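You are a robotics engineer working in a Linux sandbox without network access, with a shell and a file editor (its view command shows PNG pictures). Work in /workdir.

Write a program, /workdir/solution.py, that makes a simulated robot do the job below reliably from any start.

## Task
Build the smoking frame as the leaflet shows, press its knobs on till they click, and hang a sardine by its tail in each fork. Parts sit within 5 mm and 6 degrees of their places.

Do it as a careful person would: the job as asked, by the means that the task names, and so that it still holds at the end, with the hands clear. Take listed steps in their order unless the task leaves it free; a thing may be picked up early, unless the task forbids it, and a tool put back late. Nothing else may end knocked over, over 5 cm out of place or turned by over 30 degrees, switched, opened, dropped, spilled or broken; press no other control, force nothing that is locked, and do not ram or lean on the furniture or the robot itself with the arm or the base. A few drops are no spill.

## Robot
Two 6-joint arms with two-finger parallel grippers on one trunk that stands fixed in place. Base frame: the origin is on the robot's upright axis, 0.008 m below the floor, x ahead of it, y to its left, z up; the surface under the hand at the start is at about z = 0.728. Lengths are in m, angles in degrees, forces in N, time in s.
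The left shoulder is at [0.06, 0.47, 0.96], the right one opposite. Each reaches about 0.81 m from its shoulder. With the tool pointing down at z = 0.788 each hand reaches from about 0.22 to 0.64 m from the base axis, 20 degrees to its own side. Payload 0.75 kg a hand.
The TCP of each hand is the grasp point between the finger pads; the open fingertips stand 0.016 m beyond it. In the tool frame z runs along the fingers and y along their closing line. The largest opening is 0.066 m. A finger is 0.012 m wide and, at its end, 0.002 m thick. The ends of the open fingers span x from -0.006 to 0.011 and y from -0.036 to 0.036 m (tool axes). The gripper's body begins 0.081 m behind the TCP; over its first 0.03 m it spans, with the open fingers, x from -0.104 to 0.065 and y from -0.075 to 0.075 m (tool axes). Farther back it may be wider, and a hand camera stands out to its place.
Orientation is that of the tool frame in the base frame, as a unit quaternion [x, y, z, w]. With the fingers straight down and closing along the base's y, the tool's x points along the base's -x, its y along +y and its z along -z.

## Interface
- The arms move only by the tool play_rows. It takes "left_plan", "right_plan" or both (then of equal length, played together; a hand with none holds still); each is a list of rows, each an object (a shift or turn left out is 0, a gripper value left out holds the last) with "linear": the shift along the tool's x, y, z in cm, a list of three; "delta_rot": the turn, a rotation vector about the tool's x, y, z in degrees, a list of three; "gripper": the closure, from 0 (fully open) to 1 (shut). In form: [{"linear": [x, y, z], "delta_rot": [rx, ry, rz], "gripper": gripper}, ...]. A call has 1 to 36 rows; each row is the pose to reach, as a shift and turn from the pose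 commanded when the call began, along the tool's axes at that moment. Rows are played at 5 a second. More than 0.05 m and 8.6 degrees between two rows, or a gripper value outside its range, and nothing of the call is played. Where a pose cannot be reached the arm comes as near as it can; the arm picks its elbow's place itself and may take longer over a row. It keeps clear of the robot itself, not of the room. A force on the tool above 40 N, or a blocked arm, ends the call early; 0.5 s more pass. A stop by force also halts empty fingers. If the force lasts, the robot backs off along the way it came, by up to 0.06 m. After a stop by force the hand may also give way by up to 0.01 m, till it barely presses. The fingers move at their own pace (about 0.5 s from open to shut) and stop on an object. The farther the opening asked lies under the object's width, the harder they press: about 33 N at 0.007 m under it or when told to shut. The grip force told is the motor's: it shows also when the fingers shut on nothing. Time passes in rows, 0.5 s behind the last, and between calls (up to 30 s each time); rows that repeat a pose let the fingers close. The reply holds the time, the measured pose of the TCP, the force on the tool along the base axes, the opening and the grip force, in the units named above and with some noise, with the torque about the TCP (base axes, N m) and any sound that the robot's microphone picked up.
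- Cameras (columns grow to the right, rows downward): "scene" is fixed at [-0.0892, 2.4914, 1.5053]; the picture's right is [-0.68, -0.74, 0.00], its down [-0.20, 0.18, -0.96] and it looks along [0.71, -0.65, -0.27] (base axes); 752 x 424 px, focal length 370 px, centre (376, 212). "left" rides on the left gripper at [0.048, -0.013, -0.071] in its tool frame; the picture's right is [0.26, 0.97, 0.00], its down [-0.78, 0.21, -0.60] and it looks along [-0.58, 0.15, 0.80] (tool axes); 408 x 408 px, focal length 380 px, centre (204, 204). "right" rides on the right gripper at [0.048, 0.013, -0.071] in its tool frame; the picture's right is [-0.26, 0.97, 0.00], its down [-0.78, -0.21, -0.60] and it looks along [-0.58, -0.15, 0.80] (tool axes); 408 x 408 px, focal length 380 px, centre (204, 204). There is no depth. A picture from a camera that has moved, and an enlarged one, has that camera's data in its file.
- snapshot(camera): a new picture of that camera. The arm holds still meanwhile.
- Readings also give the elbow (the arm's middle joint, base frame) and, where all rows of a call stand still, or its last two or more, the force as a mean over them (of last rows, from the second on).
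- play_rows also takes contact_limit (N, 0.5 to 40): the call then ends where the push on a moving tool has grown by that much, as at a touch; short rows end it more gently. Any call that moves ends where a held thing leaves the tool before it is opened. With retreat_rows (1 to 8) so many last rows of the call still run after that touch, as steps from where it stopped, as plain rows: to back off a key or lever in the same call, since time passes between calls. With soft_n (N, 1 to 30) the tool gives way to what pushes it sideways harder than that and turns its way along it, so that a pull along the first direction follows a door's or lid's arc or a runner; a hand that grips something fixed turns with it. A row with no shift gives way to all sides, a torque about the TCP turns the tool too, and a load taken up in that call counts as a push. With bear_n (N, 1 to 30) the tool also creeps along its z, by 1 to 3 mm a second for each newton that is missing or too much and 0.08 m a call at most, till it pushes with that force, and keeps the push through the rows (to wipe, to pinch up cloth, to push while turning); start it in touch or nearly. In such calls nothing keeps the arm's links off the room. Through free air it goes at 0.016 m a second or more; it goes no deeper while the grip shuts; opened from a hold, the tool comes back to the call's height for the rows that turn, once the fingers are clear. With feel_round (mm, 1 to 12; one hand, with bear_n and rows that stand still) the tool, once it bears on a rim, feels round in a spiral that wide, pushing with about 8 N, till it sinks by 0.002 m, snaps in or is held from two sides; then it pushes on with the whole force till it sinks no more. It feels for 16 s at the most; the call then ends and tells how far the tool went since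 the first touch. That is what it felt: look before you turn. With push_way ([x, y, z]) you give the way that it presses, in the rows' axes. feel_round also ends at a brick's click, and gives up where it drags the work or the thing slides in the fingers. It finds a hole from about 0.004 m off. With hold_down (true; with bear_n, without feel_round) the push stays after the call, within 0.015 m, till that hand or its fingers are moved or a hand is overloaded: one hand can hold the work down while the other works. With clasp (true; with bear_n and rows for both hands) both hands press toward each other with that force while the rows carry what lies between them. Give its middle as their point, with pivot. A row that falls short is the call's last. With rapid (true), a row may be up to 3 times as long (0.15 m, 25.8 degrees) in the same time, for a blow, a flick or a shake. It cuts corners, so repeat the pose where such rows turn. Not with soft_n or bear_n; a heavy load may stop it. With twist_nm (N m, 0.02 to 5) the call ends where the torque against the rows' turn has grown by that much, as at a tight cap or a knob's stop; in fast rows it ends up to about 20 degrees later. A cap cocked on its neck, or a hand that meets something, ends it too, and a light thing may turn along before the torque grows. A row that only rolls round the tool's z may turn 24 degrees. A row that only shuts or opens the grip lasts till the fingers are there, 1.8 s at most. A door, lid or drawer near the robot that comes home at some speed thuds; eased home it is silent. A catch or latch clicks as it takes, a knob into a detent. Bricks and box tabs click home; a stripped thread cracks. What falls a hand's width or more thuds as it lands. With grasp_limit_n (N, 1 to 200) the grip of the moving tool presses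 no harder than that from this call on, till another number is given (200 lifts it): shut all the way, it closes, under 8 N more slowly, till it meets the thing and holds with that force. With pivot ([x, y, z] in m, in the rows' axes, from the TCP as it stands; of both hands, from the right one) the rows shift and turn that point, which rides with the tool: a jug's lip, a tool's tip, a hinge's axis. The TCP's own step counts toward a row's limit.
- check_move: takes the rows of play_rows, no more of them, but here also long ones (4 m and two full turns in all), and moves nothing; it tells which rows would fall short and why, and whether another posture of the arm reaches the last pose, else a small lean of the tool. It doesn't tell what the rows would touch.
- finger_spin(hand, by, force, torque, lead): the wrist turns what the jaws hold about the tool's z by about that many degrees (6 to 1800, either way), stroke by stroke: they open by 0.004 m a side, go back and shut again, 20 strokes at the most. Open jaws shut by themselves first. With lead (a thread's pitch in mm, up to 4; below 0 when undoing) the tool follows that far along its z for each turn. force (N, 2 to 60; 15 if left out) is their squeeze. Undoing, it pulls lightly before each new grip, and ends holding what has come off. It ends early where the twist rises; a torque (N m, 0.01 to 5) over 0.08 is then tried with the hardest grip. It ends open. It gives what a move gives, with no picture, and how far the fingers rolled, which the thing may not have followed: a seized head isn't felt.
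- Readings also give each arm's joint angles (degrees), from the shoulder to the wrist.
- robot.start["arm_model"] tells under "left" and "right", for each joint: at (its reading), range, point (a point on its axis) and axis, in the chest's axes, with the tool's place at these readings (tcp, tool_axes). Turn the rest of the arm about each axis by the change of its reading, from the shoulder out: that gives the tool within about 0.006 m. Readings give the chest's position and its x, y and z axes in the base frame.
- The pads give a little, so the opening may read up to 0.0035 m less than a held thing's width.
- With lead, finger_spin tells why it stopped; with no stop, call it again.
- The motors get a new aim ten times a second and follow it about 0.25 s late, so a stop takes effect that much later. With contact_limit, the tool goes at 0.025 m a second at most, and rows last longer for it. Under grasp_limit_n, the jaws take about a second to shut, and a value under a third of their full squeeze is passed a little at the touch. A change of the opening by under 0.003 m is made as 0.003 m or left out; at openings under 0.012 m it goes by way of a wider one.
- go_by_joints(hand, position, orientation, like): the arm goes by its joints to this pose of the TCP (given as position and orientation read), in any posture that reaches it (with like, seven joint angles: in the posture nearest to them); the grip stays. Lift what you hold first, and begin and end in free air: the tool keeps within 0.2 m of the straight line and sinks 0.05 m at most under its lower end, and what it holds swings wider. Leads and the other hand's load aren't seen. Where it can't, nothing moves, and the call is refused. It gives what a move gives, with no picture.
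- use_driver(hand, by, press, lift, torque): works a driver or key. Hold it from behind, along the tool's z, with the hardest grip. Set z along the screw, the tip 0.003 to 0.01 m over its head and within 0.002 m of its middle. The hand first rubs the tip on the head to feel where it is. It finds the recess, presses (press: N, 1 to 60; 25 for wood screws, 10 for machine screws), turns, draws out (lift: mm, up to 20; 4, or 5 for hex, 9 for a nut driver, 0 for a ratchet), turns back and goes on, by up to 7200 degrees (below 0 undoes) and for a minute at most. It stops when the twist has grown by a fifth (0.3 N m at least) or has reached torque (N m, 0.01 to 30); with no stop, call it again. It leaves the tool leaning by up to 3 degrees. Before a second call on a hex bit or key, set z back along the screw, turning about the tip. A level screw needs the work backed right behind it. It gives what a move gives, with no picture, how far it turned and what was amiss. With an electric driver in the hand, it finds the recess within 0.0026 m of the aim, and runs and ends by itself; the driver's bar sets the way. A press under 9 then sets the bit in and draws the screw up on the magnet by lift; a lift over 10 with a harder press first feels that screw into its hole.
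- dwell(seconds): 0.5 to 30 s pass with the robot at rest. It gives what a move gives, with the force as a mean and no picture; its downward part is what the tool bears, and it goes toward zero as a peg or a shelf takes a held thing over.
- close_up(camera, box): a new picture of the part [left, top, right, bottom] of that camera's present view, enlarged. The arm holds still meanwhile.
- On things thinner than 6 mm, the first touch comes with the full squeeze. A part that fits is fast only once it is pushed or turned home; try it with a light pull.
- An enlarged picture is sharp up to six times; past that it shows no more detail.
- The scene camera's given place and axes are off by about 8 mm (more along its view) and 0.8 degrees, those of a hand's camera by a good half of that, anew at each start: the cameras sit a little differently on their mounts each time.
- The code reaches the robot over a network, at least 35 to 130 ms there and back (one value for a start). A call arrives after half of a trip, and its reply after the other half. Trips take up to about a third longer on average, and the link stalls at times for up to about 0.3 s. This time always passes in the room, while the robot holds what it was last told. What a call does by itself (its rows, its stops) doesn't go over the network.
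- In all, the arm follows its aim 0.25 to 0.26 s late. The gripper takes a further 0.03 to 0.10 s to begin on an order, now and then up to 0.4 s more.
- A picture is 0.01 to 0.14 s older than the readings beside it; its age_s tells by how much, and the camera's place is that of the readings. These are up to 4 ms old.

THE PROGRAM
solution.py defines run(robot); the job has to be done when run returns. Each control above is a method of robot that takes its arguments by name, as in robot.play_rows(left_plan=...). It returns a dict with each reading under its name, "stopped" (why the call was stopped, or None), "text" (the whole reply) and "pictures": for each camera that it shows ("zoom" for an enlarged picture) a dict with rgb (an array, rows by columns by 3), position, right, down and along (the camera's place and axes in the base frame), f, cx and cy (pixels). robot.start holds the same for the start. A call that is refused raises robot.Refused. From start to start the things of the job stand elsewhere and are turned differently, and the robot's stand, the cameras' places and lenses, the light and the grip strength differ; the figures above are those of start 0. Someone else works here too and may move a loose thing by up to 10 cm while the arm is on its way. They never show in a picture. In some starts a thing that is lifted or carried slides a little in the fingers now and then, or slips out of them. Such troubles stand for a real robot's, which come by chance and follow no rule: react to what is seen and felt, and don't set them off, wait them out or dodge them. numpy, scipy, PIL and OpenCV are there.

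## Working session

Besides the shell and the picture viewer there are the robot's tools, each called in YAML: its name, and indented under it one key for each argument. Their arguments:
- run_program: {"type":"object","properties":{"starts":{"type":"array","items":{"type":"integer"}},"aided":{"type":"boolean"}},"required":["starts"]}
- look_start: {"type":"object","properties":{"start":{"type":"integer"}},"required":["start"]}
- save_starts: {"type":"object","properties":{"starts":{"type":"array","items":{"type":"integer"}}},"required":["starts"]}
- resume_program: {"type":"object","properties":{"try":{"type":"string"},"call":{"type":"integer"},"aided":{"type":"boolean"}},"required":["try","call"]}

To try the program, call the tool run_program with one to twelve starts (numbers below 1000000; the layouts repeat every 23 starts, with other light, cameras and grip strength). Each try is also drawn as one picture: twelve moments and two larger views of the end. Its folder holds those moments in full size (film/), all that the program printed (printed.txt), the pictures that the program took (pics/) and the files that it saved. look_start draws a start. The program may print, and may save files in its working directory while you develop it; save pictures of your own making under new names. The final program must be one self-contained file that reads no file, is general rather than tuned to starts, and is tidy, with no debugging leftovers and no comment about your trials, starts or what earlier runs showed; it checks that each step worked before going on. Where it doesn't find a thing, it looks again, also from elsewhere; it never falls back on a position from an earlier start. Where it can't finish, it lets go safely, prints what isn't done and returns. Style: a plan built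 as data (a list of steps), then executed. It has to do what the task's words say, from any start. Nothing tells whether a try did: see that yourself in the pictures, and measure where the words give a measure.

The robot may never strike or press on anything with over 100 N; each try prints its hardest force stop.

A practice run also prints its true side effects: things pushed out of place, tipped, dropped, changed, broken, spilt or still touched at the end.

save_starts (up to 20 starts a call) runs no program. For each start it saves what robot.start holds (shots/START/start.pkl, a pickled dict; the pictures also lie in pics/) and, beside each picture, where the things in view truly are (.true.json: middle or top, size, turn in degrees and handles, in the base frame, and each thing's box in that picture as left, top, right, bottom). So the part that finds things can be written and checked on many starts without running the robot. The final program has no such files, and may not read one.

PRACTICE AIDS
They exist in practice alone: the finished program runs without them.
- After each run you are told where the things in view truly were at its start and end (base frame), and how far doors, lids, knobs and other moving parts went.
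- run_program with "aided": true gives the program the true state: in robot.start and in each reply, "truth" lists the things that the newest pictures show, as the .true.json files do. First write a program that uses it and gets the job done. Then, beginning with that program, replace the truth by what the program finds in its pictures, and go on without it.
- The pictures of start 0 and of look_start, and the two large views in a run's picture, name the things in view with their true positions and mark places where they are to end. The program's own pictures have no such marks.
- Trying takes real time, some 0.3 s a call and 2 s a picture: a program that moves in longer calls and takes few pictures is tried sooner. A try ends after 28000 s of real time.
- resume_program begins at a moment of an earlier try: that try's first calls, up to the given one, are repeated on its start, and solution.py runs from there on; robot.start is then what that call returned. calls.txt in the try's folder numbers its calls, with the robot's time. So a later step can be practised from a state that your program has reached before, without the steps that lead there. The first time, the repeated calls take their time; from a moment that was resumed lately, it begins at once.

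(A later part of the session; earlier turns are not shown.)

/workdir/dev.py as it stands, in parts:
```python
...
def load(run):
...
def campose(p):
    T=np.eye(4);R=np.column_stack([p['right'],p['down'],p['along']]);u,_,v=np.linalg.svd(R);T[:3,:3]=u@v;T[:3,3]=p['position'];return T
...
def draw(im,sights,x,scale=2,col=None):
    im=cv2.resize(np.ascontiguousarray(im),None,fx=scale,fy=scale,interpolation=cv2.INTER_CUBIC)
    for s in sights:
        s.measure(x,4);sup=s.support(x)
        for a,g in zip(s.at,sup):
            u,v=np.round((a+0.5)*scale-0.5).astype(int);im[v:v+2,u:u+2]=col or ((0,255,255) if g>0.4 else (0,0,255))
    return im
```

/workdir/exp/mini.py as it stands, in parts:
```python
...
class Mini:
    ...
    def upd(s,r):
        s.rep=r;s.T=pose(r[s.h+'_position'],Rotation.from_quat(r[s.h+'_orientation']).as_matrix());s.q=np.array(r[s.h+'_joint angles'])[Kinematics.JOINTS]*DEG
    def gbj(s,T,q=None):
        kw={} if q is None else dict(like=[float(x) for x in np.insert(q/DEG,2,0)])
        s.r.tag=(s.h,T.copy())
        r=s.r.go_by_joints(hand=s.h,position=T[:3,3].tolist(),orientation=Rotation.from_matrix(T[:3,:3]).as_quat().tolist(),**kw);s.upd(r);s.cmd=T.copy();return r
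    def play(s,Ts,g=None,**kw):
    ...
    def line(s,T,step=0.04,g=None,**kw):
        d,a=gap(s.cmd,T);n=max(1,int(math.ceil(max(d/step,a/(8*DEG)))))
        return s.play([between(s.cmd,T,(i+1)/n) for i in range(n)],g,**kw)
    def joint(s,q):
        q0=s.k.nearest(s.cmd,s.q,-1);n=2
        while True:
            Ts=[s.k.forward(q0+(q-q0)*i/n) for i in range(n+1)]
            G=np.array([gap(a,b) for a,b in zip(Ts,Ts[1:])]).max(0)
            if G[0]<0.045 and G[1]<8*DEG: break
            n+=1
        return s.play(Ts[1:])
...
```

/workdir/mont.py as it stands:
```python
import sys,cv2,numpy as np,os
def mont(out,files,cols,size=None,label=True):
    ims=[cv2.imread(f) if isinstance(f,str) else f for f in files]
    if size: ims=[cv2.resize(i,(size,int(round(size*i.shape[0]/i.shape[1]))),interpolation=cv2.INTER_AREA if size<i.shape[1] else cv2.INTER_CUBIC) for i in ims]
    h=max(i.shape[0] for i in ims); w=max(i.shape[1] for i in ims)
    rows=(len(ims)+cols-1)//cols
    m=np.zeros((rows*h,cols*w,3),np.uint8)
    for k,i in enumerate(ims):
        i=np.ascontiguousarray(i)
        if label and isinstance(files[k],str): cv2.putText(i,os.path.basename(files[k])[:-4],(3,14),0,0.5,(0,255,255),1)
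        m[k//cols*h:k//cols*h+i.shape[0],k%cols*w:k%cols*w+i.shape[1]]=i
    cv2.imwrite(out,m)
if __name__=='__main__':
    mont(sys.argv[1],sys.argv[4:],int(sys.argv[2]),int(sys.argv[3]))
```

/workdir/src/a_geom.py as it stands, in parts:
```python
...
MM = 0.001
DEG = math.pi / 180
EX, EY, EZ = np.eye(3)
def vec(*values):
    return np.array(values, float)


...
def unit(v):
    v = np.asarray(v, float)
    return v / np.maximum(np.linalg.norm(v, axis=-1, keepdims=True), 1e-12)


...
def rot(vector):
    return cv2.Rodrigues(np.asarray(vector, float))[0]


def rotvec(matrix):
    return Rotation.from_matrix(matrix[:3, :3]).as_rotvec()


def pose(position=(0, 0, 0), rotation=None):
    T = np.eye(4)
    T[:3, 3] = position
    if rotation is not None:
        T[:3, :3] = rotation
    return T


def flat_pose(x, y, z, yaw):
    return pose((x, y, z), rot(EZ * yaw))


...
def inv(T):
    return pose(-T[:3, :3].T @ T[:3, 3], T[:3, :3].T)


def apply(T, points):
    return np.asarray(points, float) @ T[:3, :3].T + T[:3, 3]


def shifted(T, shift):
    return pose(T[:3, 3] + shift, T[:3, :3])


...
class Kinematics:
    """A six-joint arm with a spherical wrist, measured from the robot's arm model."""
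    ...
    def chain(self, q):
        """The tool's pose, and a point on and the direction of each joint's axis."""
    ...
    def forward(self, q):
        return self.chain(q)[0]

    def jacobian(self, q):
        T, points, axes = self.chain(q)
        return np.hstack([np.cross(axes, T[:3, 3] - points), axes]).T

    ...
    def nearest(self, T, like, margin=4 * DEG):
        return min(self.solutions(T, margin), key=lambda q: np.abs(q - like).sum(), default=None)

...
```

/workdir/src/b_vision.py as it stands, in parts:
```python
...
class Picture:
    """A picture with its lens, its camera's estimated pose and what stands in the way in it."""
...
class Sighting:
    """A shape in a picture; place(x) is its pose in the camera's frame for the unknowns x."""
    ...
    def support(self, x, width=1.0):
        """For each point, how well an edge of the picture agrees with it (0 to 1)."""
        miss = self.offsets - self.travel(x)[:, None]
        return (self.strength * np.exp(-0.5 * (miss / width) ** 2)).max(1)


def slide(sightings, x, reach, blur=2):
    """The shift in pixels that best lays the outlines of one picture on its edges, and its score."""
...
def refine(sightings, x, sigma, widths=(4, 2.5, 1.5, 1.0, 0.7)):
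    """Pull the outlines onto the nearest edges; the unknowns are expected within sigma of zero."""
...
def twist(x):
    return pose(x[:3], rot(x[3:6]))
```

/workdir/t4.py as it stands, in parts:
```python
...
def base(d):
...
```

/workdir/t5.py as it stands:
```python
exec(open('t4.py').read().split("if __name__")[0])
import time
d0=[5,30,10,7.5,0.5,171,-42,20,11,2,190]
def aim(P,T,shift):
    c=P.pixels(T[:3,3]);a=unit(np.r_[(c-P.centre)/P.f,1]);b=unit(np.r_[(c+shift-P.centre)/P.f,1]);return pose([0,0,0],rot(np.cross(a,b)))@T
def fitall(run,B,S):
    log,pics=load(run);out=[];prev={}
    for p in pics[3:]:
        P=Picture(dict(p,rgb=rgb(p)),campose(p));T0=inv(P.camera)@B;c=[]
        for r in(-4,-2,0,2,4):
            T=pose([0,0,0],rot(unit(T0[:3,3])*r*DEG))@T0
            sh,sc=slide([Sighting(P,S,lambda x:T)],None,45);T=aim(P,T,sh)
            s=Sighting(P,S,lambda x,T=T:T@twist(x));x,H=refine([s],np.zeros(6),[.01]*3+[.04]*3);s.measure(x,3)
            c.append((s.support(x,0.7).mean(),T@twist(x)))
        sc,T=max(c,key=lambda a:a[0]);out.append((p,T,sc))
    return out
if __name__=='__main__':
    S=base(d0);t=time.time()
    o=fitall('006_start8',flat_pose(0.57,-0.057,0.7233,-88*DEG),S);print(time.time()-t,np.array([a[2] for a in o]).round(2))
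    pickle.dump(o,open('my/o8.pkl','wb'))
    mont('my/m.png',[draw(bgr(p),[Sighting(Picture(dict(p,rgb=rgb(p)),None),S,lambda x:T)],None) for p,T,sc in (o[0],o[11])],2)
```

View /workdir/my/m.png

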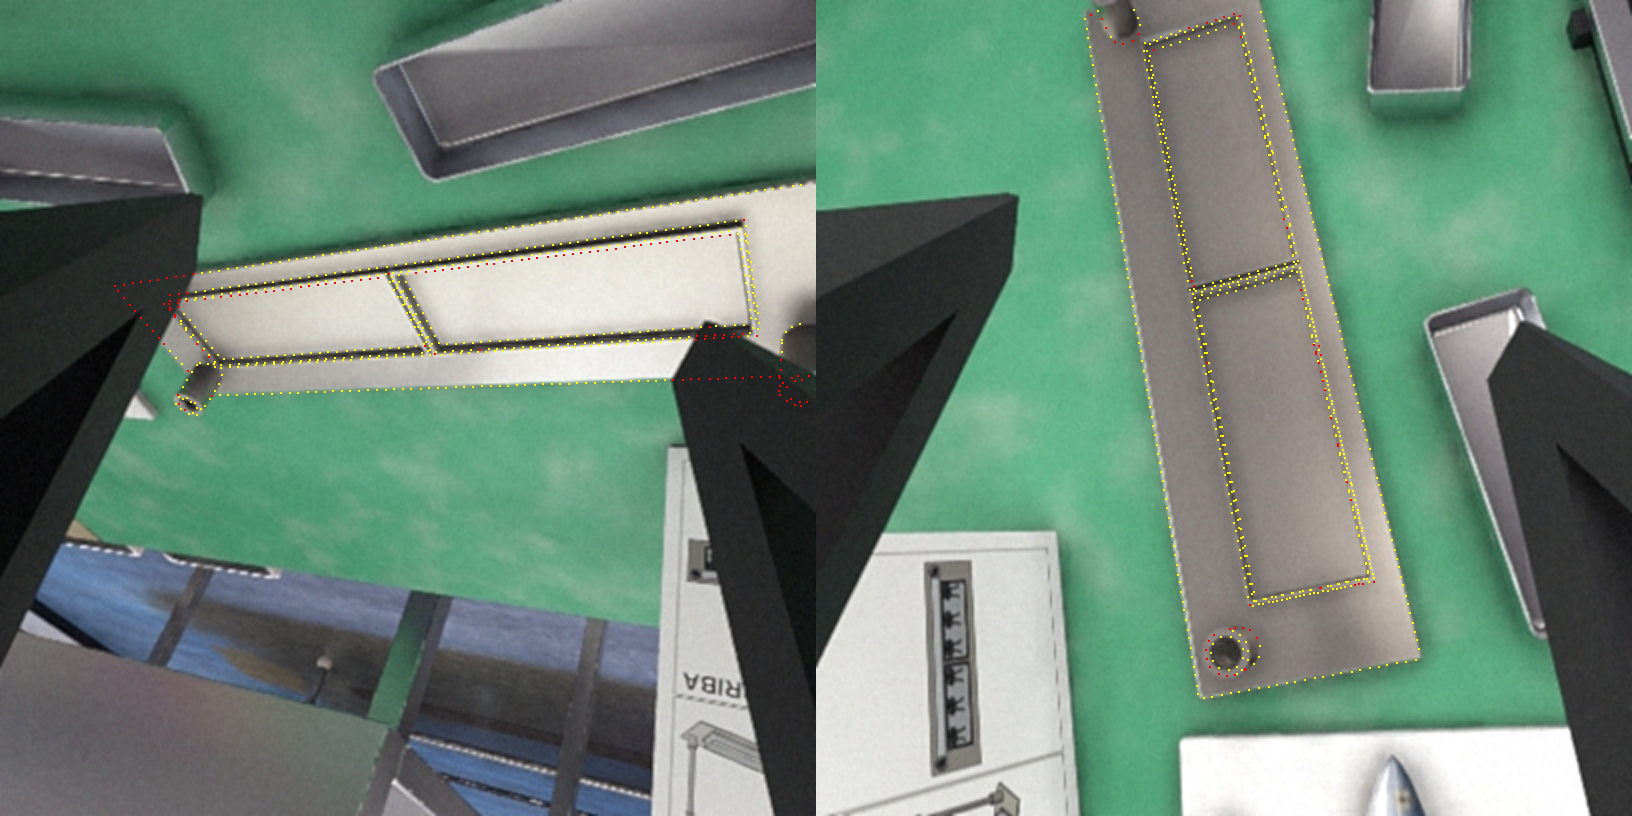

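```bash
cd /workdir; cat > t6.py <<'E'
exec(open('t5.py').read().split("if __name__=='__main__':\n    S=")[0])
log,pics=load('007_start8');B=flat_pose(0.57,-0.057,0.7233,-88*DEG)
d=np.array([7,30,10,7.5,0.5,171,-42,20,11,1.5,190.]);S=base(d)
V=[]
for i in (3,5,9):
    p,z=pics[i],pics[i+1]
    P=Picture(dict(p,rgb=rgb(p)),campose(p));Z=Picture(dict(z,rgb=rgb(z)),campose(z));V.append([[P,Z],inv(P.camera)@B])
p=json.load(open('runs/004_start8/pics/004_zoom.json'));im=cv2.imread('runs/004_start8/pics/004_zoom.png')
V.append([[Picture(dict(p,rgb=im[...,::-1]),campose(p))],inv(campose(p))@B])
for v in V:
    P=v[0][0];T0=v[1];c=[]
    for r in(-4,-2,0,2,4):
        T=pose([0,0,0],rot(unit(T0[:3,3])*r*DEG))@T0
        sh,sc=slide([Sighting(P,S,lambda x:T)],None,45);T=aim(P,T,sh)
        ss=[Sighting(Q,S,lambda x,T=T:T@twist(x)) for Q in v[0]]
        x,H=refine(ss[:1],np.zeros(6),[.01]*3+[.04]*3);x,H=refine(ss,x,[.01]*3+[.04]*3)
        c.append((sum(s.support(x,0.7).mean() for s in ss),T@twist(x)))
    v[1]=max(c,key=lambda a:a[0])[1]
for p,T,sc in pickle.load(open('my/o8.pkl','rb'))[::6]: V.append([[Picture(dict(p,rgb=rgb(p)),None)],T])
def score(d,upd=False):
    S=base(d);t=0
    for v in V:
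        ss=[Sighting(Q,S,lambda x,T=v[1]:T@twist(x)) for Q in v[0]];x,H=refine(ss,np.zeros(6),[.01]*3+[.04]*3,(1.5,0.8))
        t+=sum(s.support(x,0.8).mean()*(2 if s.picture.f>400 else 1) for s in ss)
        if upd: v[1]=v[1]@twist(x)
    return t
best=score(d,1)
for step in(1,0.5,0.5,0.25):
    for D in list(np.eye(11))+[np.eye(11)[0]+np.eye(11)[8]]:
        for sg in(1,-1):
            e=d+sg*step*D
            if e[9]<0.4: continue
            sc=score(e)
            if sc>best: d=e;best=score(d,1);break
    print(step,d,best)
S=base(d)
mont('my/m.png',[draw(v[0][-1].rgb[...,::-1],[Sighting(v[0][-1],S,lambda x:v[1])],None) for v in V[:2]],2)
E
time python3 t6.py
```

```text
1 [  6.   30.   11.    7.5   1.5 171.  -42.   21.   12.    0.5 191. ] 16.548860116700734
0.5 [  6.   30.5  11.    7.5   1.5 170.5 -42.   20.5  12.    0.5 190.5] 17.083733115108547
0.5 [  6.   31.   11.5   7.    2.  170.  -42.   20.   12.    0.5 190.5] 17.263039632947528
0.25 [  6.25  31.25  11.5    7.25   2.25 170.   -42.    20.25  12.5    0.5  190.5 ] 17.396945431624808
real	0m26.362s
user	0m26.428s
sys	0m0.144s
```

View /workdir/my/m.png

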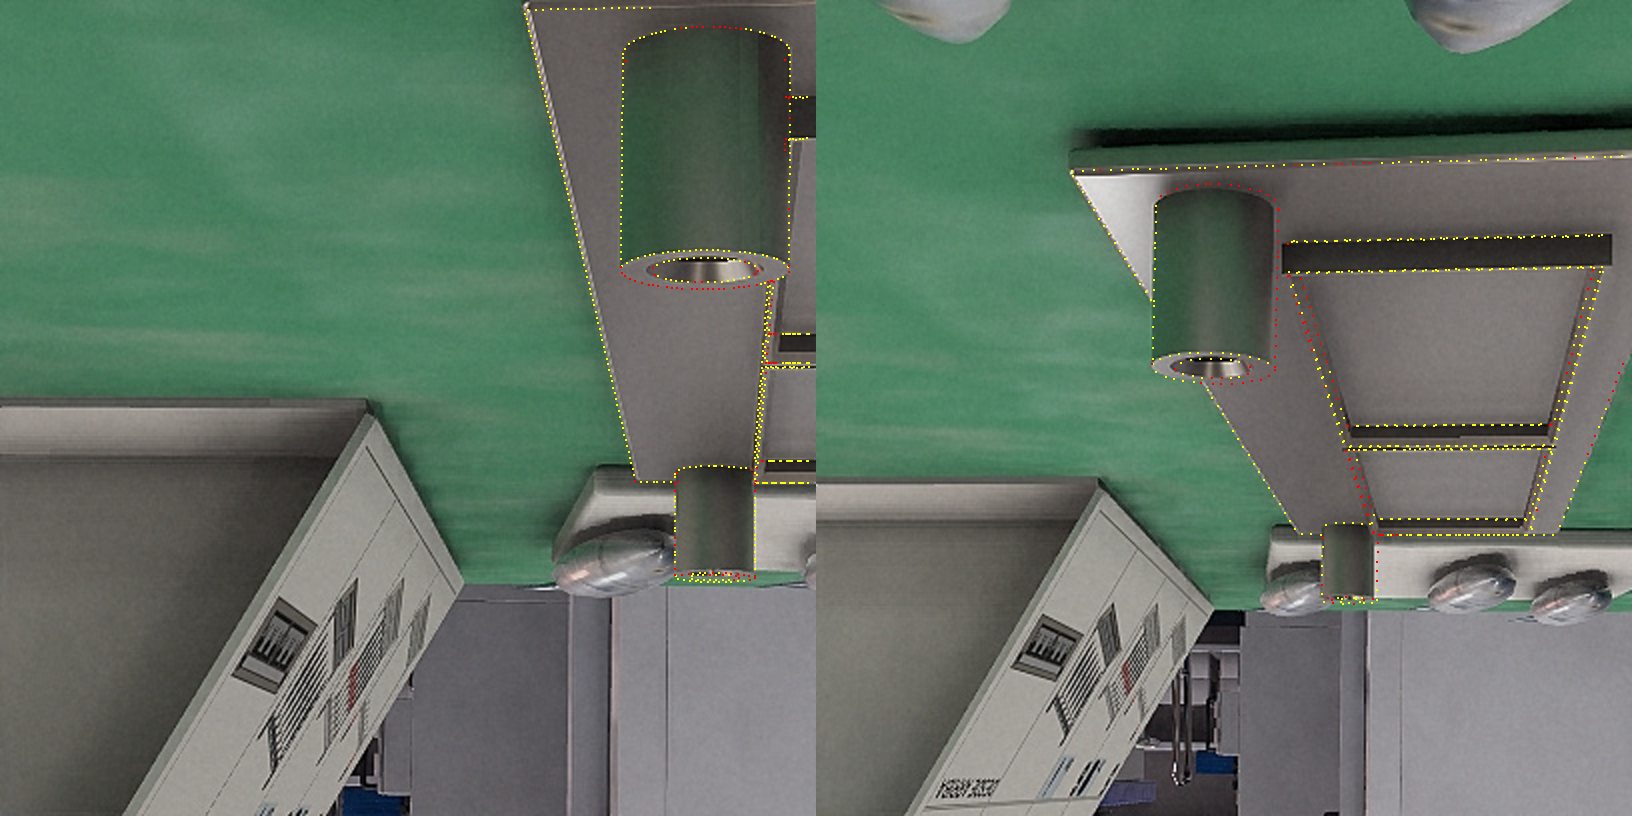

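```bash
cd /workdir; cat > t7.py <<'E'
exec(open('t5.py').read().split("if __name__=='__main__':\n    S=")[0])
S=base([6.8,31,11.2,7.3,2,170,-42,20,12.8,1,190.3])
for n,run,B in((8,'006_start8',flat_pose(0.57,-0.057,0.7233,-88*DEG)),(1,'006_start1',flat_pose(0.536,0.065,0.7162,-90*DEG))):
    pickle.dump((fitall(run,B,S),B,load(run)[0][0]['reply']['arm_model']),open(f'my/o{n}b.pkl','wb'))
E
python3 t7.py; cat > t8.py <<'E'
from dev import *
exec(open('src/a_geom.py').read());exec(open('src/b_vision.py').read())
PTS=np.array([[x,y,7] for x in(-190,0,190) for y in(-50,50)])*MM
def grav(k,q):
    T,P,A=k.chain(q);ms=[(0.8,(P[1]+P[2])/2+0*P[2],2),(0.75,(P[2]+P[3])/2,3),(0.8,T[:3,3]-0.11*T[:3,2]-0.01*T[:3,0],6)]
    return np.array([sum(np.cross(c-P[j],-9.81*m*EZ)@A[j] for m,c,n in ms if j<n) for j in range(6)])
def data(n):
    o,B,am=pickle.load(open(f'my/o{n}b.pkl','rb'));D={}
    for h in('left','right'):
        k=Kinematics(am[h],vec(0,0,.96));L=[]
        M=np.array([inv(pose(p['read'][h+'_position'],Rotation.from_quat(p['read'][h+'_orientation']).as_matrix()))@campose(p) for p,T,sc in o if p['cam']==h])
        M0=pose(M[:,:3,3].mean(0),Rotation.from_matrix(M[:,:3,:3]).mean().as_matrix())
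        if __name__=='__main__': print(h,'mount',M0[:3,3]*1000,M[:,:3,3].std(0)*1000,np.std([rotvec(inv(M0)@m) for m in M],0)/DEG)
        for p,T,sc in o:
            if p['cam']!=h or sc<0.5: continue
            q=np.array(p['read'][h+'_joint angles'])[Kinematics.JOINTS]*DEG;q=k.nearest(campose(p)@inv(M0),q,-1)
            qc=k.nearest(p['tag'][1],q,-1)
            tau=k.jacobian(q).T@np.r_[p['read'][h+'_wrist_force'],p['read'][h+'_ft_torque']]
            X=apply(T,PTS);L.append(dict(q=q,qc=qc,g=grav(k,q),tau=tau,uv=X[:,:2]/X[:,2:]*380,T=T,p=p))
        D[h]=(k,M0,L)
    return D,B
def cam(k,M0,l,x):
    q=l['q']+x[6:12]+x[12:18]*l['g']+x[18:24]*l['tau']+x[24:30]*np.tanh(l['g']/0.05)
    return twist(x[30:36])@k.forward(q)@twist(x[:6])@M0
if __name__=='__main__':
  for n in(8,1):
    D,B=data(n)
    for h,(k,M0,L) in D.items():
        def res(x):
            r=[]
            for l in L:
                X=apply(inv(cam(k,M0,l,x))@B@flat_pose(0,0,0,x[36]),PTS);r.append((X[:,:2]/X[:,2:]*380-l['uv']).ravel())
            return np.concatenate(r)
        for name,on in(('mount',[0]),('+off',[0,1]),('+grav',[0,1,2]),('+fric',[0,1,2,3]),('+lash',[0,1,2,3,4])):
            sg=np.r_[[.005]*3,[.05]*3,[.03]*6,[.01]*3,[.05]*3,[.01]*3,[.05]*3,[.02]*6,[1e-6]*6,.005]
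            for b in range(5):
                if b not in on: sg[6*b:6*b+6]=1e-7
            r=optimize.least_squares(lambda y:np.r_[res(y*sg),y],np.zeros(37),loss='soft_l1');x=r.x*sg;e=res(x)
            print(n,h,name,'rms %.2f med %.2f'%(e.std(),np.median(abs(e))),(x[:3]*1000).round(1),*[(x[a:b]/DEG).round(2) for a,b in[(3,6)]+[(6*b,6*b+6) for b in on[1:]]])
E
python3 t8.py
```

```text
left mount [ 48.553 -11.429 -70.694] [0.216 0.189 0.188] [0.067 0.068 0.063]
right mount [ 46.859  12.164 -70.47 ] [0.269 0.222 0.185] [0.079 0.055 0.081]
8 left mount rms 5.19 med 3.86 [  4.9 -22.9   2.9] [ 0.38 -1.21 -2.39]
8 left +off rms 0.68 med 0.22 [ 0.4 -7.3 -4.2] [0.45 0.4  1.26] [ 0.8   0.44 -0.37 -1.53 -0.4  -0.43]
8 left +grav rms 0.66 med 0.20 [ 0.1 -7.2 -3. ] [0.42 0.4  1.29] [ 0.81  0.12 -0.06 -1.52 -0.43 -0.44] [-0.    0.01 -0.03  0.22 -0.   -0.02]
8 left +fric rms 0.64 med 0.19 [ 0.1 -7.3 -3.3] [0.42 0.41 1.28] [ 0.8   0.19 -0.1  -1.52 -0.41 -0.44] [-0.    0.01 -0.03  0.19 -0.04  0.23] [ 0.03 -0.03  0.02 -0.06 -0.02  0.45]
8 left +lash rms 0.64 med 0.20 [ 0.  -7.4 -3.4] [0.42 0.43 1.28] [ 0.8   0.13 -0.08 -1.52 -0.41 -0.43] [-0.    0.01 -0.02  0.15  0.01 -0.85] [ 0.03 -0.02  0.02 -0.06 -0.02  0.46] [ 0.    0.06 -0.04  0.01 -0.02  0.09]
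8 right mount rms 20.71 med 13.66 [-25.1 -44.3 -25.2] [-7.09  3.31 -7.05]
8 right +off rms 1.61 med 0.59 [ 4.9  0.7 -6.6] [ 0.31 -0.02  0.58] [-2.36 -0.36  0.67  6.74 -1.24  0.21]
8 right +grav rms 1.33 med 0.38 [ 3.2  1.6 -6.8] [0.46 0.23 0.56] [-2.31 -1.35  1.41  6.73 -1.4   0.2 ] [ 0.    0.11 -0.09  0.03  0.04 -2.16]
8 right +fric rms 1.29 med 0.39 [ 3.4  1.7 -7.2] [0.46 0.21 0.57] [-2.31 -1.16  1.33  6.74 -1.38  0.2 ] [-0.    0.1  -0.1   0.01 -0.02 -2.22] [ 0.01  0.    0.01 -0.12  0.01 -0.5 ]
8 right +lash rms 1.28 med 0.36 [ 3.1  1.6 -7.2] [0.47 0.26 0.57] [-2.31 -0.2   0.98  6.73 -1.39  0.21] [-0.    0.1  -0.1  -0.14  0.11 -0.43] [ 0.   -0.01  0.01 -0.13  0.01 -0.55] [ 0.   -1.03  0.4   0.06 -0.02 -0.13]
left mount [ 48.635 -11.461 -70.626] [0.206 0.177 0.161] [0.066 0.073 0.058]
right mount [ 46.808  12.109 -70.455] [0.229 0.186 0.163] [0.06  0.057 0.06 ]
1 left mount rms 4.79 med 2.38 [14.9 -8.9  7.1] [-2.72 -0.42 -0.21]
1 left +off rms 0.57 med 0.34 [ 0.5 -1.4 -1.5] [-0.25  0.78 -0.78] [-0.1   0.01 -0.   -0.17  1.04  0.27]
1 left +grav rms 0.50 med 0.26 [ 0.9 -0.6 -1.4] [-0.2   0.75 -0.67] [-0.11  0.26  0.14 -0.16  1.11  0.24] [-0.   -0.03 -0.09  0.12  0.24  0.43]
1 left +fric rms 0.48 med 0.28 [ 0.8 -0.7 -1.3] [-0.21  0.75 -0.68] [-0.11  0.23  0.15 -0.16  1.09  0.24] [ 0.   -0.03 -0.08  0.14  0.18  0.37] [-0.01 -0.03  0.01  0.14 -0.    0.35]
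1 left +lash rms 0.47 med 0.28 [ 1.  -0.7 -1.5] [-0.21  0.72 -0.67] [-0.13  0.4   0.06 -0.15  1.1   0.24] [ 0.   -0.03 -0.08  0.17  0.1   0.28] [-0.02 -0.03  0.01  0.14 -0.    0.33] [ 0.   -0.1   0.03 -0.02  0.02 -0.  ]
1 right mount rms 4.97 med 3.15 [12.7 13.2  1.1] [ 1.93 -0.16  4.17]
1 right +off rms 0.49 med 0.29 [ 2.9  1.3 -3.6] [-0.25  0.62  2.81] [ 0.19 -0.07 -0.14 -0.71  1.18  0.8 ]
1 right +grav rms 0.42 med 0.26 [ 3.   0.2 -3.5] [-0.32  0.59  2.69] [ 0.19  0.12 -0.14 -0.71  1.26  0.77] [-0.   -0.02 -0.04  0.2   0.1  -0.84]
1 right +fric rms 0.39 med 0.24 [ 3.1  0.3 -3.4] [-0.31  0.59  2.69] [ 0.19  0.09 -0.19 -0.7   1.25  0.77] [ 0.   -0.02 -0.02  0.22  0.07 -0.6 ] [-0.04 -0.02  0.01 -0.11  0.    0.68]
1 right +lash rms 0.37 med 0.25 [ 2.9  0.2 -3.4] [-0.32  0.59  2.69] [ 0.2   0.05 -0.08 -0.7   1.26  0.77] [-0.   -0.02 -0.04  0.04  0.1   0.21] [-0.04 -0.02  0.   -0.12  0.01  0.6 ] [ 0.    0.02 -0.03  0.06  0.   -0.06]
```

```bash
cd /workdir; cat > exp/e3.py <<'E'

def run(robot):
    np.set_printoptions(precision=2,suppress=True,linewidth=200)
    zt=0.7162
    A={h:Mini(robot,h) for h in('left','right')}
    home={h:pose([0.3,0.5*s,1.0],rot(EY*math.pi)) for h,s in(('left',1),('right',-1))}
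    for h in A: r=A[h].gbj(home[h])
    def show(a,t):
        r=a.rep;print(t,'t',r['time_s'],'dq',(a.q-a.k.nearest(a.cmd,a.q,-1))/DEG,'dp',(a.T-a.cmd)[:3,3]*1000,'z %.1f'%((a.T[2,3]-zt)*1000),'F',r[a.h+'_wrist_force'],r[a.h+'_ft_torque'],'w',r[a.h+'_width'],r[a.h+'_grip_force'],r['stopped'])
    def truth(n):
        r=robot.snapshot(camera='scene');print([(t['centre'],t['yaw'],t['tilt']) for t in r['truth'] if t['name']==n])
    def down(x,y,z,yaw): return pose([x,y,zt+z],rot(EZ*yaw*DEG)@rot(EY*math.pi))
    a=A['left']
    a.line(down(0.45,0.3,0.15,0));show(a,'moved')
    for s in(0.5,1,2,4): a.upd(robot.dwell(seconds=s));show(a,'dwell')
    q0=a.k.nearest(a.cmd,a.q)
    for d in(1.5,1.2,0.9,0.6,0.3,0,-0.3,-0.6,-0.3,0,0.3,0.6,0.9):
        a.play([a.k.forward(q0+d*DEG)]);print(d,(a.q-q0)/DEG,a.k.jacobian(a.q).T@np.r_[a.rep['left_wrist_force'],a.rep['left_ft_torque']])
    # touch
    a.line(down(0.4,0.36,0.05,0),g=0.8);show(a,'pre')
    r=a.line(down(0.4,0.36,-0.01,0),step=0.004,contact_limit=6);show(a,'touch');print(r['text'][:300],'...',r['text'][-300:])
    a.cmd=a.T.copy();a.line(shifted(a.cmd,EZ*0.04));show(a,'up')
    a.gbj(down(0.45,0.3,0.15,0))
    # base
    a.line(down(0.567,0.255,0.08,0),g=0);a.line(down(0.567,0.255,0.04,0));show(a,'at socket');a.play([a.cmd]*3,1);show(a,'shut')
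    a.line(shifted(a.cmd,EZ*0.03),0.005);show(a,'lift');truth('frame base')
    a.line(shifted(a.cmd,EZ*0.01),0.005);show(a,'lift');a.line(shifted(a.cmd,-EZ*0.015),0.005);show(a,'lower');truth('frame base');a.line(shifted(a.cmd,-EZ*0.025),0.005)
    a.line(shifted(a.cmd,-EY*0.07),0.005);show(a,'drag');truth('frame base');a.play([a.cmd]*3,0);a.line(shifted(a.cmd,EZ*0.12))
    # fish
    for a,x,y,yaw,F in((A['left'],0.497,0.49,87,200),(A['left'],0.567,0.438,90,5),(A['right'],0.451,-0.327,-85,12)):
        a.line(down(x,y,0.1,yaw),g=0.15);a.line(down(x,y,0.038,yaw),0.01);show(a,'at fish');a.play([a.cmd]*6,1,grasp_limit_n=F);show(a,'shut %d'%F)
        a.line(shifted(a.cmd,EZ*0.06),0.01);show(a,'lift');robot.snapshot(camera=a.h);truth('brined sardine');a.line(shifted(a.cmd,-EZ*0.06),0.01);a.play([a.cmd]*3,0.15);a.line(shifted(a.cmd,EZ*0.1))
    for g in(0,0.3,0.6,0.8,1):
        a.line(down(0.55,-0.58,0.1,0),g=g);a.play([a.cmd]*2);robot.snapshot(camera=a.h);print(g,a.rep['right_width'])
E
cat src/a_geom.py exp/mini.py exp/e3.py exp/harness.py > solution.py
```

```text
(no output)
```

run_program:
  starts: [1]
  aided: true

```text
start 1: the program ran to its end; ended at 101 s after 79 calls; force stops 1, the hardest at 40 N; side effects: none; picture: runs/008_start1/film.png
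truly, at the start (base frame, m): frame base middle [0.536, 0.065, 0.735], turned -90.0 degrees; frame post middle [0.341, 0.451, 0.734], turned -12.0 degrees; drip trough middle [0.414, 0.168, 0.728], turned -97.0 degrees; frame post middle [0.282, -0.312, 0.734], turned -176.0 degrees; drip trough middle [0.416, -0.042, 0.728], turned -96.0 degrees; fork bar middle [0.322, 0.063, 0.736], turned -92.0 degrees; brined sardine middle [0.497, 0.48, 0.735], turned -93.0 degrees; brined sardine middle [0.567, 0.448, 0.735], turned 90.0 degrees; brined sardine middle [0.624, 0.516, 0.735], turned 96.0 degrees; brined sardine middle [0.451, -0.337, 0.735], turned -85.0 degrees; brined sardine middle [0.517, -0.335, 0.735], turned -90.0 degrees; brined sardine middle [0.663, -0.338, 0.73], turned -11.0 degrees; lock knob middle [0.44, 0.291, 0.732], turned -58.0 degrees; lock knob middle [0.356, -0.186, 0.732], turned -174.0 degrees; post cradle middle [0.337, 0.439, 0.725], turned -102.0 degrees; post cradle middle [0.28, -0.299, 0.725], turned -86.0 degrees
truly, at the end (base frame, m): frame base middle [0.537, 0.065, 0.735], turned -90.0 degrees; frame post middle [0.341, 0.451, 0.734], turned -12.0 degrees; drip trough middle [0.414, 0.168, 0.728], turned -97.0 degrees; frame post middle [0.282, -0.311, 0.734], turned -176.0 degrees; drip trough middle [0.416, -0.042, 0.728], turned -96.0 degrees; fork bar middle [0.322, 0.063, 0.736], turned -92.0 degrees; brined sardine middle [0.497, 0.48, 0.735], turned -93.0 degrees; brined sardine middle [0.567, 0.448, 0.735], turned 90.0 degrees; brined sardine middle [0.624, 0.516, 0.735], turned 96.0 degrees; brined sardine middle [0.45, -0.337, 0.735], turned -85.0 degrees; brined sardine middle [0.517, -0.335, 0.735], turned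 -90.0 degrees; brined sardine middle [0.663, -0.338, 0.73], turned -11.0 degrees; lock knob middle [0.356, -0.186, 0.732], turned -174.0 degrees; brining board middle [0.567, 0.446, 0.721], turned -88.0 degrees; clamp strip middle [0.42, -0.75, 0.733], turned -2.0 degrees; post cradle middle [0.337, 0.439, 0.725], turned -102.0 degrees
 -0.02] w 0.0 24.4 None
[([0.537, 0.065, 0.735], -90.0, 0)]
stopped stopped in row 3 (left hand): the force on the tool passed its limit at 40 N (the readings are from after the stop); the commanded pose is now the measured one
drag t 42.4 dq [-5.54 -8.49 17.19  0.1  -5.2  -5.54] dp [-15.2  68.1   0. ] z 40.0 F [2.5, -1.8, 4.8] [0.07, 0.06, 0.01] w 0.0 24.6 stopped in row 3 (left hand): the force on the tool passed its limit at 40 N (the readings are from after the stop); the commanded pose is now the measured one
[([0.537, 0.065, 0.735], -90.0, 0)]
at fish t 49.8 dq [-7.98 -1.13 -1.47 -1.    4.79 -8.28] dp [-9.6 62.9 14.6] z 52.6 F [1.0, 0.2, 1.5] [-0.05, 0.06, -0.03] w 0.0559 0.1 None
shut 200 t 51.9 dq [-7.98 -1.03 -1.07 -1.1   4.29 -8.08] dp [-11.2  62.9  12.3] z 50.3 F [-0.1, -0.5, 2.0] [-0.01, -0.06, -0.04] w 0.0 22.4 None
lift t 53.9 dq [-8.08  1.15 -1.57 -1.1   4.61 -8.08] dp [-16.   62.6  -1.5] z 96.5 F [0.1, 0.3, -2.2] [-0.03, -0.06, -0.03] w 0.0 22.7 None
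[([0.497, 0.48, 0.735], -93.0, 1), ([0.567, 0.448, 0.735], 90.0, 1), ([0.624, 0.516, 0.735], 96.0, 1), ([0.451, -0.337, 0.735], -85.0, 1), ([0.517, -0.335, 0.735], -90.0, 1), ([0.663, -0.338, 0.73], -11.0, 7)]
at fish t 61.8 dq [-7.41 -1.91  1.36 -0.7   2.45 -7.21] dp [-10.6  67.2  10.9] z 48.9 F [1.5, 1.1, 2.1] [0.01, 0.02, -0.06] w 0.0559 0.0 None
shut 5 t 66.8 dq [-7.41 -1.61  1.46 -0.5   2.45 -7.01] dp [-12.9  66.3   7.7] z 45.7 F [-0.4, 0.1, 0.7] [-0.01, 0.01, -0.04] w 0.0 23.1 None
lift t 68.7 dq [-7.41  0.35  0.94 -0.5   3.01 -7.01] dp [-17.3  66.3  -7.5] z 90.5 F [-0.5, 0.0, -2.4] [0.03, -0.07, 0.0] w 0.0 23.6 None
[([0.497, 0.48, 0.735], -93.0, 1), ([0.567, 0.448, 0.735], 90.0, 1), ([0.624, 0.516, 0.735], 96.0, 1), ([0.451, -0.337, 0.735], -85.0, 1), ([0.517, -0.335, 0.735], -90.0, 1), ([0.663, -0.338, 0.73], -11.0, 7)]
at fish t 78.3 dq [-0.19  0.5  -0.41  0.1   0.31 -0.19] dp [ 0.1 -0.9 -2. ] z 36.0 F [0.6, 0.4, 1.2] [-0.01, 0.04, -0.01] w 0.0559 0.1 None
shut 12 t 81.1 dq [-0.19  0.5  -0.21  0.    0.21 -0.09] dp [-0.6 -1.4 -2.9] z 35.1 F [-0.4, -0.8, 0.9] [0.0, -0.06, 0.01] w 0.0321 10.8 None
lift t 83.0 dq [-0.09  1.97  0.49  0.1  -0.06 -0.09] dp [ -8.   -3.7 -15.7] z 82.3 F [0.4, -0.3, -3.4] [0.02, -0.04, 0.07] w 0.0321 10.5 None
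[([0.497, 0.48, 0.735], -93.0, 1), ([0.567, 0.448, 0.735], 90.0, 1), ([0.624, 0.516, 0.735], 96.0, 1), ([0.443, -0.34, 0.783], -85.0, 2), ([0.517, -0.335, 0.735], -90.0, 1), ([0.663, -0.338, 0.73], -11.0, 7)]
0 0.0659
0.3 0.047
0.6 0.027
0.8 0.0149
1 0.0
```

```bash
cd /workdir; cat runs/008*/printed.txt
```

```text
moved t 5.6 dq [-0.15 -0.08  1.29 -0.1   0.29 -0.45] dp [-7.7  5.1 -5.2] z 144.8 F [-3.6, 1.8, 0.4] [0.03, 0.03, -0.13] w 0.0659 0.0 None
dwell t 6.6 dq [-0.15  0.12  1.09 -0.1   0.29 -0.35] dp [-6.8  4.9 -5.8] z 144.2 F [-4.8, 2.2, 0.5] [0.05, 0.05, -0.07] w 0.0659 0.0 None
dwell t 8.1 dq [-0.15  0.12  1.09 -0.1   0.29 -0.35] dp [-6.8  4.9 -5.8] z 144.2 F [-3.7, 2.1, 0.0] [0.08, 0.04, -0.03] w 0.0659 0.0 None
dwell t 10.7 dq [-0.15  0.12  1.09 -0.1   0.29 -0.35] dp [-6.8  4.9 -5.8] z 144.2 F [-4.4, 2.4, 0.7] [0.02, 0.07, -0.07] w 0.0659 0.1 None
dwell t 15.2 dq [-0.15  0.12  1.09 -0.1   0.29 -0.35] dp [-6.8  4.9 -5.8] z 144.2 F [-4.1, 1.4, 0.9] [0.02, 0.01, -0.1] w 0.0659 0.0 None
1.5 [1.15 1.62 1.59 1.5  1.29 0.85] [ 0.12 -0.49 -0.59 -0.05 -0.23 -0.08]
1.2 [1.15 1.82 1.59 1.3  1.29 1.15] [-0.5  -0.32 -0.47 -0.22 -0.15 -0.06]
0.9 [1.15 1.82 1.59 1.1  1.19 1.15] [0.24 0.74 1.29 0.1  0.56 0.04]
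0.6 [0.95 1.72 1.39 0.8  0.99 0.65] [-0.11  0.83  1.29  0.08  0.55  0.11]
0.3 [0.75 1.72 1.29 0.3  0.29 0.65] [0.42 1.22 0.96 0.29 0.18 0.09]
0 [ 0.45  1.72  0.89 -0.1   0.29  0.35] [0.08 1.32 1.   0.13 0.15 0.06]
-0.3 [-0.05  1.32  0.79 -0.1  -0.21 -0.15] [0.32 1.48 1.04 0.21 0.12 0.04]
-0.6 [-0.25  1.22  0.19 -0.5  -0.41 -0.15] [ 0.08  1.45  0.62  0.13 -0.13  0.08]
-0.3 [-0.25  1.12  0.19 -0.3  -0.31 -0.15] [ 0.41  0.42  0.05  0.18 -0.15  0.02]
0 [-0.25  1.12  0.19 -0.3  -0.31 -0.15] [ 0.22  0.1  -0.53  0.07 -0.4  -0.04]
0.3 [ 0.05  1.12  0.49  0.1  -0.11  0.05] [-0.23 -0.29 -1.06 -0.18 -0.62 -0.08]
0.6 [0.35 1.12 0.59 0.5  0.59 0.05] [-0.28 -0.26 -0.22 -0.2  -0.07 -0.07]
0.9 [0.55 1.42 0.79 0.9  0.79 0.65] [-0.02 -0.62 -0.71 -0.08 -0.25 -0.06]
pre t 26.1 dq [ 0.27  0.77 -0.63  0.1   0.26  0.27] dp [ 0.6 -1.8 -2.8] z 47.2 F [0.7, -2.1, 1.7] [0.0, 0.01, 0.07] w 0.0132 0.1 None
stopped stopped in row 11 (left hand): the force on the tool changed by as much as was asked; the commanded pose now lies on the row's line, as far along as the tool got
touch t 28.8 dq [ 0.17 -4.44  0.81  0.2   4.13  0.07] dp [-2.4 -0.7 26.1] z 16.1 F [0.1, -0.6, 3.6] [-0.02, -0.03, -0.01] w 0.013 0.0 stopped in row 11 (left hand): the force on the tool changed by as much as was asked; the commanded pose now lies on the row's line, as far along as the tool got
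time_s: 28.8
left_position: [0.3976, 0.3593, 0.7323]
left_orientation: [-0.001, 1.0, 0.0, -0.004]
left_wrist_force: [0.1, -0.6, 3.6]
left_ft_torque: [-0.02, -0.03, -0.01]
left_width: 0.013
left_grip_force: 0.0
left_joint angles: [18.1, 30.3, 0.0, 118.8, 0.2, 31.4, 18.0]
left_elbow: [0.2531, 0.4071,  ... ool's z of: [190.0, -150.0]
chest position: [-0.0001, -0.0, 0.9598]
chest axes: [[1.0, 0.0, 0.0001], [0.0, 1.0, 0.0], [-0.0001, 0.0, 1.0]]
stopped in row 11 (left hand): the force on the tool changed by as much as was asked; the commanded pose now lies on the row's line, as far along as the tool got
up t 29.7 dq [ 0.03  0.8  -0.22  0.07 -0.31 -0.  ] dp [ 0.2 -0.7 -4.2] z 51.9 F [3.2, -1.1, -2.4] [0.0, -0.04, 0.03] w 0.0132 0.2 None
at socket t 33.0 dq [0.12 0.28 1.22 0.   0.1  0.12] dp [-8.5  1.8 -8.6] z 31.4 F [-6.5, 3.4, 1.5] [0.01, 0.02, 0.02] w 0.0659 0.1 None
shut t 34.6 dq [0.42 0.58 0.62 0.2  0.5  0.12] dp [-9.1 -1.3 -8.9] z 31.1 F [-8.1, 2.0, 1.8] [-0.14, -0.04, 0.02] w 0.0184 31.2 None
stopped stopped in row 7 (left hand): the held thing left the tool; the commanded pose is now the measured one
lift t 36.9 dq [0.52 2.46 0.89 0.2  0.24 0.12] dp [-15.   -0.1 -27.5] z 42.5 F [1.9, -0.6, 0.7] [0.01, 0.08, 0.01] w 0.0 24.1 stopped in row 7 (left hand): the held thing left the tool; the commanded pose is now the measured one
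[([0.537, 0.065, 0.735], -90.0, 0)]
lift t 38.1 dq [ 0.52  3.37  1.15  0.2  -0.22  0.12] dp [-17.1   0.8 -37.3] z 42.7 F [7.2, -2.7, -2.4] [-0.03, -0.01, 0.0] w 0.0 24.0 None
lower t 39.5 dq [0.62 1.99 0.8  0.2  0.71 0.12] dp [-14.9  -0.5 -22.8] z 42.2 F [-2.7, 0.3, 2.7] [0.01, 0.09, -0.02] w 0.0 24.4 None
[([0.537, 0.065, 0.735], -90.0, 0)]
stopped stopped in row 3 (left hand): the force on the tool passed its limit at 40 N (the readings are from after the stop); the commanded pose is now the measured one
drag t 42.4 dq [-5.54 -8.49 17.19  0.1  -5.2  -5.54] dp [-15.2  68.1   0. ] z 40.0 F [2.5, -1.8, 4.8] [0.07, 0.06, 0.01] w 0.0 24.6 stopped in row 3 (left hand): the force on the tool passed its limit at 40 N (the readings are from after the stop); the commanded pose is now the measured one
[([0.537, 0.065, 0.735], -90.0, 0)]
at fish t 49.8 dq [-7.98 -1.13 -1.47 -1.    4.79 -8.28] dp [-9.6 62.9 14.6] z 52.6 F [1.0, 0.2, 1.5] [-0.05, 0.06, -0.03] w 0.0559 0.1 None
shut 200 t 51.9 dq [-7.98 -1.03 -1.07 -1.1   4.29 -8.08] dp [-11.2  62.9  12.3] z 50.3 F [-0.1, -0.5, 2.0] [-0.01, -0.06, -0.04] w 0.0 22.4 None
lift t 53.9 dq [-8.08  1.15 -1.57 -1.1   4.61 -8.08] dp [-16.   62.6  -1.5] z 96.5 F [0.1, 0.3, -2.2] [-0.03, -0.06, -0.03] w 0.0 22.7 None
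[([0.497, 0.48, 0.735], -93.0, 1), ([0.567, 0.448, 0.735], 90.0, 1), ([0.624, 0.516, 0.735], 96.0, 1), ([0.451, -0.337, 0.735], -85.0, 1), ([0.517, -0.335, 0.735], -90.0, 1), ([0.663, -0.338, 0.73], -11.0, 7)]
at fish t 61.8 dq [-7.41 -1.91  1.36 -0.7   2.45 -7.21] dp [-10.6  67.2  10.9] z 48.9 F [1.5, 1.1, 2.1] [0.01, 0.02, -0.06] w 0.0559 0.0 None
shut 5 t 66.8 dq [-7.41 -1.61  1.46 -0.5   2.45 -7.01] dp [-12.9  66.3   7.7] z 45.7 F [-0.4, 0.1, 0.7] [-0.01, 0.01, -0.04] w 0.0 23.1 None
lift t 68.7 dq [-7.41  0.35  0.94 -0.5   3.01 -7.01] dp [-17.3  66.3  -7.5] z 90.5 F [-0.5, 0.0, -2.4] [0.03, -0.07, 0.0] w 0.0 23.6 None
[([0.497, 0.48, 0.735], -93.0, 1), ([0.567, 0.448, 0.735], 90.0, 1), ([0.624, 0.516, 0.735], 96.0, 1), ([0.451, -0.337, 0.735], -85.0, 1), ([0.517, -0.335, 0.735], -90.0, 1), ([0.663, -0.338, 0.73], -11.0, 7)]
at fish t 78.3 dq [-0.19  0.5  -0.41  0.1   0.31 -0.19] dp [ 0.1 -0.9 -2. ] z 36.0 F [0.6, 0.4, 1.2] [-0.01, 0.04, -0.01] w 0.0559 0.1 None
shut 12 t 81.1 dq [-0.19  0.5  -0.21  0.    0.21 -0.09] dp [-0.6 -1.4 -2.9] z 35.1 F [-0.4, -0.8, 0.9] [0.0, -0.06, 0.01] w 0.0321 10.8 None
lift t 83.0 dq [-0.09  1.97  0.49  0.1  -0.06 -0.09] dp [ -8.   -3.7 -15.7] z 82.3 F [0.4, -0.3, -3.4] [0.02, -0.04, 0.07] w 0.0321 10.5 None
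[([0.497, 0.48, 0.735], -93.0, 1), ([0.567, 0.448, 0.735], 90.0, 1), ([0.624, 0.516, 0.735], 96.0, 1), ([0.443, -0.34, 0.783], -85.0, 2), ([0.517, -0.335, 0.735], -90.0, 1), ([0.663, -0.338, 0.73], -11.0, 7)]
0 0.0659
0.3 0.047
0.6 0.027
0.8 0.0149
1 0.0
```

```bash
cd /workdir; cat > exp/e4.py <<'E'

def run(robot):
    A={h:Mini(robot,h) for h in('left','right')}
    home={h:pose([0.3,0.5*s,1.05],rot(EY*math.pi)) for h,s in(('left',1),('right',-1))}
    for h in A: r=A[h].gbj(home[h])
    rng=np.random.default_rng(2)
    for h,a in A.items():
        for q0 in ([10,40,40,20,70,30],[-10,0,90,-80,60,80],[20,20,70,0,60,-60]):
            q=np.array(q0)*DEG;a.joint(q);a.play([a.cmd]*3)
            for i in range(4):
                d=rng.choice([-1,1],6)
                q1=q+d*rng.uniform(2.5,5,6)*DEG;n=[2,5,10,5][i]
                a.play([a.k.forward(q+(q1-q)*(j+1)/n) for j in range(n)]);q=q1;a.play([a.cmd]);a.play([a.cmd])
                if i%2:
                    for j in range(16):
                        q=q-d*0.15*DEG;a.play([a.k.forward(q)]*3)
        a.gbj(home[h])
E
cat src/a_geom.py exp/mini.py exp/e4.py exp/harness.py > solution.py
```

```text
(no output)
```

run_program:
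  starts: [1,34]
  aided: true

```text
start 1: the program ran to its end; ended at 331 s after 280 calls; force stops 0; side effects: none; picture: runs/009_start1/film.png
truly, at the start (base frame, m): frame base middle [0.536, 0.065, 0.735], turned -90.0 degrees; frame post middle [0.341, 0.451, 0.734], turned -12.0 degrees; drip trough middle [0.414, 0.168, 0.728], turned -97.0 degrees; frame post middle [0.282, -0.312, 0.734], turned -176.0 degrees; drip trough middle [0.416, -0.042, 0.728], turned -96.0 degrees; fork bar middle [0.322, 0.063, 0.736], turned -92.0 degrees; brined sardine middle [0.497, 0.48, 0.735], turned -93.0 degrees; brined sardine middle [0.567, 0.448, 0.735], turned 90.0 degrees; brined sardine middle [0.624, 0.516, 0.735], turned 96.0 degrees; brined sardine middle [0.451, -0.337, 0.735], turned -85.0 degrees; brined sardine middle [0.517, -0.335, 0.735], turned -90.0 degrees; brined sardine middle [0.663, -0.338, 0.73], turned -11.0 degrees; lock knob middle [0.44, 0.291, 0.732], turned -58.0 degrees; lock knob middle [0.356, -0.186, 0.732], turned -174.0 degrees; post cradle middle [0.337, 0.439, 0.725], turned -102.0 degrees; post cradle middle [0.28, -0.299, 0.725], turned -86.0 degrees
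truly, at the end (base frame, m): frame base middle [0.536, 0.065, 0.735], turned -90.0 degrees; frame post middle [0.341, 0.451, 0.734], turned -12.0 degrees; drip trough middle [0.414, 0.168, 0.728], turned -97.0 degrees; frame post middle [0.282, -0.312, 0.734], turned -176.0 degrees; drip trough middle [0.416, -0.042, 0.728], turned -96.0 degrees; fork bar middle [0.322, 0.063, 0.736], turned -92.0 degrees; brined sardine middle [0.497, 0.48, 0.735], turned -93.0 degrees; brined sardine middle [0.567, 0.448, 0.735], turned 90.0 degrees; brined sardine middle [0.624, 0.516, 0.735], turned 96.0 degrees; brined sardine middle [0.451, -0.337, 0.735], turned -85.0 degrees; brined sardine middle [0.517, -0.335, 0.735], turned -90.0 degrees; brined sardine middle [0.663, -0.338, 0.73], turned -11.0 degrees; lock knob middle [0.44, 0.291, 0.732], turned -58.0 degrees; lock knob middle [0.356, -0.186, 0.732], turned -174.0 degrees; post cradle middle [0.337, 0.439, 0.725], turned -102.0 degrees; post cradle middle [0.28, -0.299, 0.725], turned -86.0 degrees

start 34: the program ran to its end; ended at 334 s after 280 calls; force stops 0; side effects: none; picture: runs/009_start34/film.png
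truly, at the start (base frame, m): frame base middle [0.559, -0.017, 0.741], turned -89.0 degrees; frame post middle [0.3, 0.313, 0.74], turned 8.0 degrees; drip trough middle [0.437, 0.046, 0.735], turned -87.0 degrees; frame post middle [0.355, -0.395, 0.74], turned 156.0 degrees; drip trough middle [0.724, -0.091, 0.735], turned 84.0 degrees; fork bar middle [0.335, -0.038, 0.742], turned -89.0 degrees; brined sardine middle [0.445, 0.354, 0.742], turned 84.0 degrees; brined sardine middle [0.51, 0.344, 0.742], turned 79.0 degrees; brined sardine middle [0.561, -0.43, 0.742], turned -67.0 degrees; brined sardine middle [0.622, -0.407, 0.742], turned -72.0 degrees; brined sardine middle [0.745, -0.346, 0.735], turned -133.0 degrees; lock knob middle [0.398, 0.157, 0.738], turned 90.0 degrees; lock knob middle [0.457, -0.126, 0.738], turned -128.0 degrees; bar rest middle [0.356, -0.037, 0.73], turned -89.0 degrees; post cradle middle [0.301, 0.301, 0.732], turned -82.0 degrees; brining board middle [0.51, 0.342, 0.728], turned -99.0 degrees
truly, at the end (base frame, m): frame base middle [0.559, -0.017, 0.741], turned -89.0 degrees; frame post middle [0.3, 0.313, 0.74], turned 8.0 degrees; drip trough middle [0.437, 0.046, 0.735], turned -87.0 degrees; frame post middle [0.355, -0.395, 0.74], turned 156.0 degrees; drip trough middle [0.724, -0.091, 0.735], turned 84.0 degrees; fork bar middle [0.335, -0.038, 0.742], turned -89.0 degrees; brined sardine middle [0.445, 0.354, 0.742], turned 84.0 degrees; brined sardine middle [0.51, 0.344, 0.742], turned 79.0 degrees; brined sardine middle [0.575, 0.385, 0.742], turned 78.0 degrees; brined sardine middle [0.561, -0.43, 0.742], turned -67.0 degrees; brined sardine middle [0.622, -0.407, 0.742], turned -72.0 degrees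; brined sardine middle [0.745, -0.346, 0.735], turned -133.0 degrees; lock knob middle [0.398, 0.157, 0.738], turned 90.0 degrees; lock knob middle [0.457, -0.126, 0.738], turned -128.0 degrees; post cradle middle [0.359, -0.383, 0.732], turned -114.0 degrees; post cradle middle [0.301, 0.301, 0.732], turned -82.0 degrees
```

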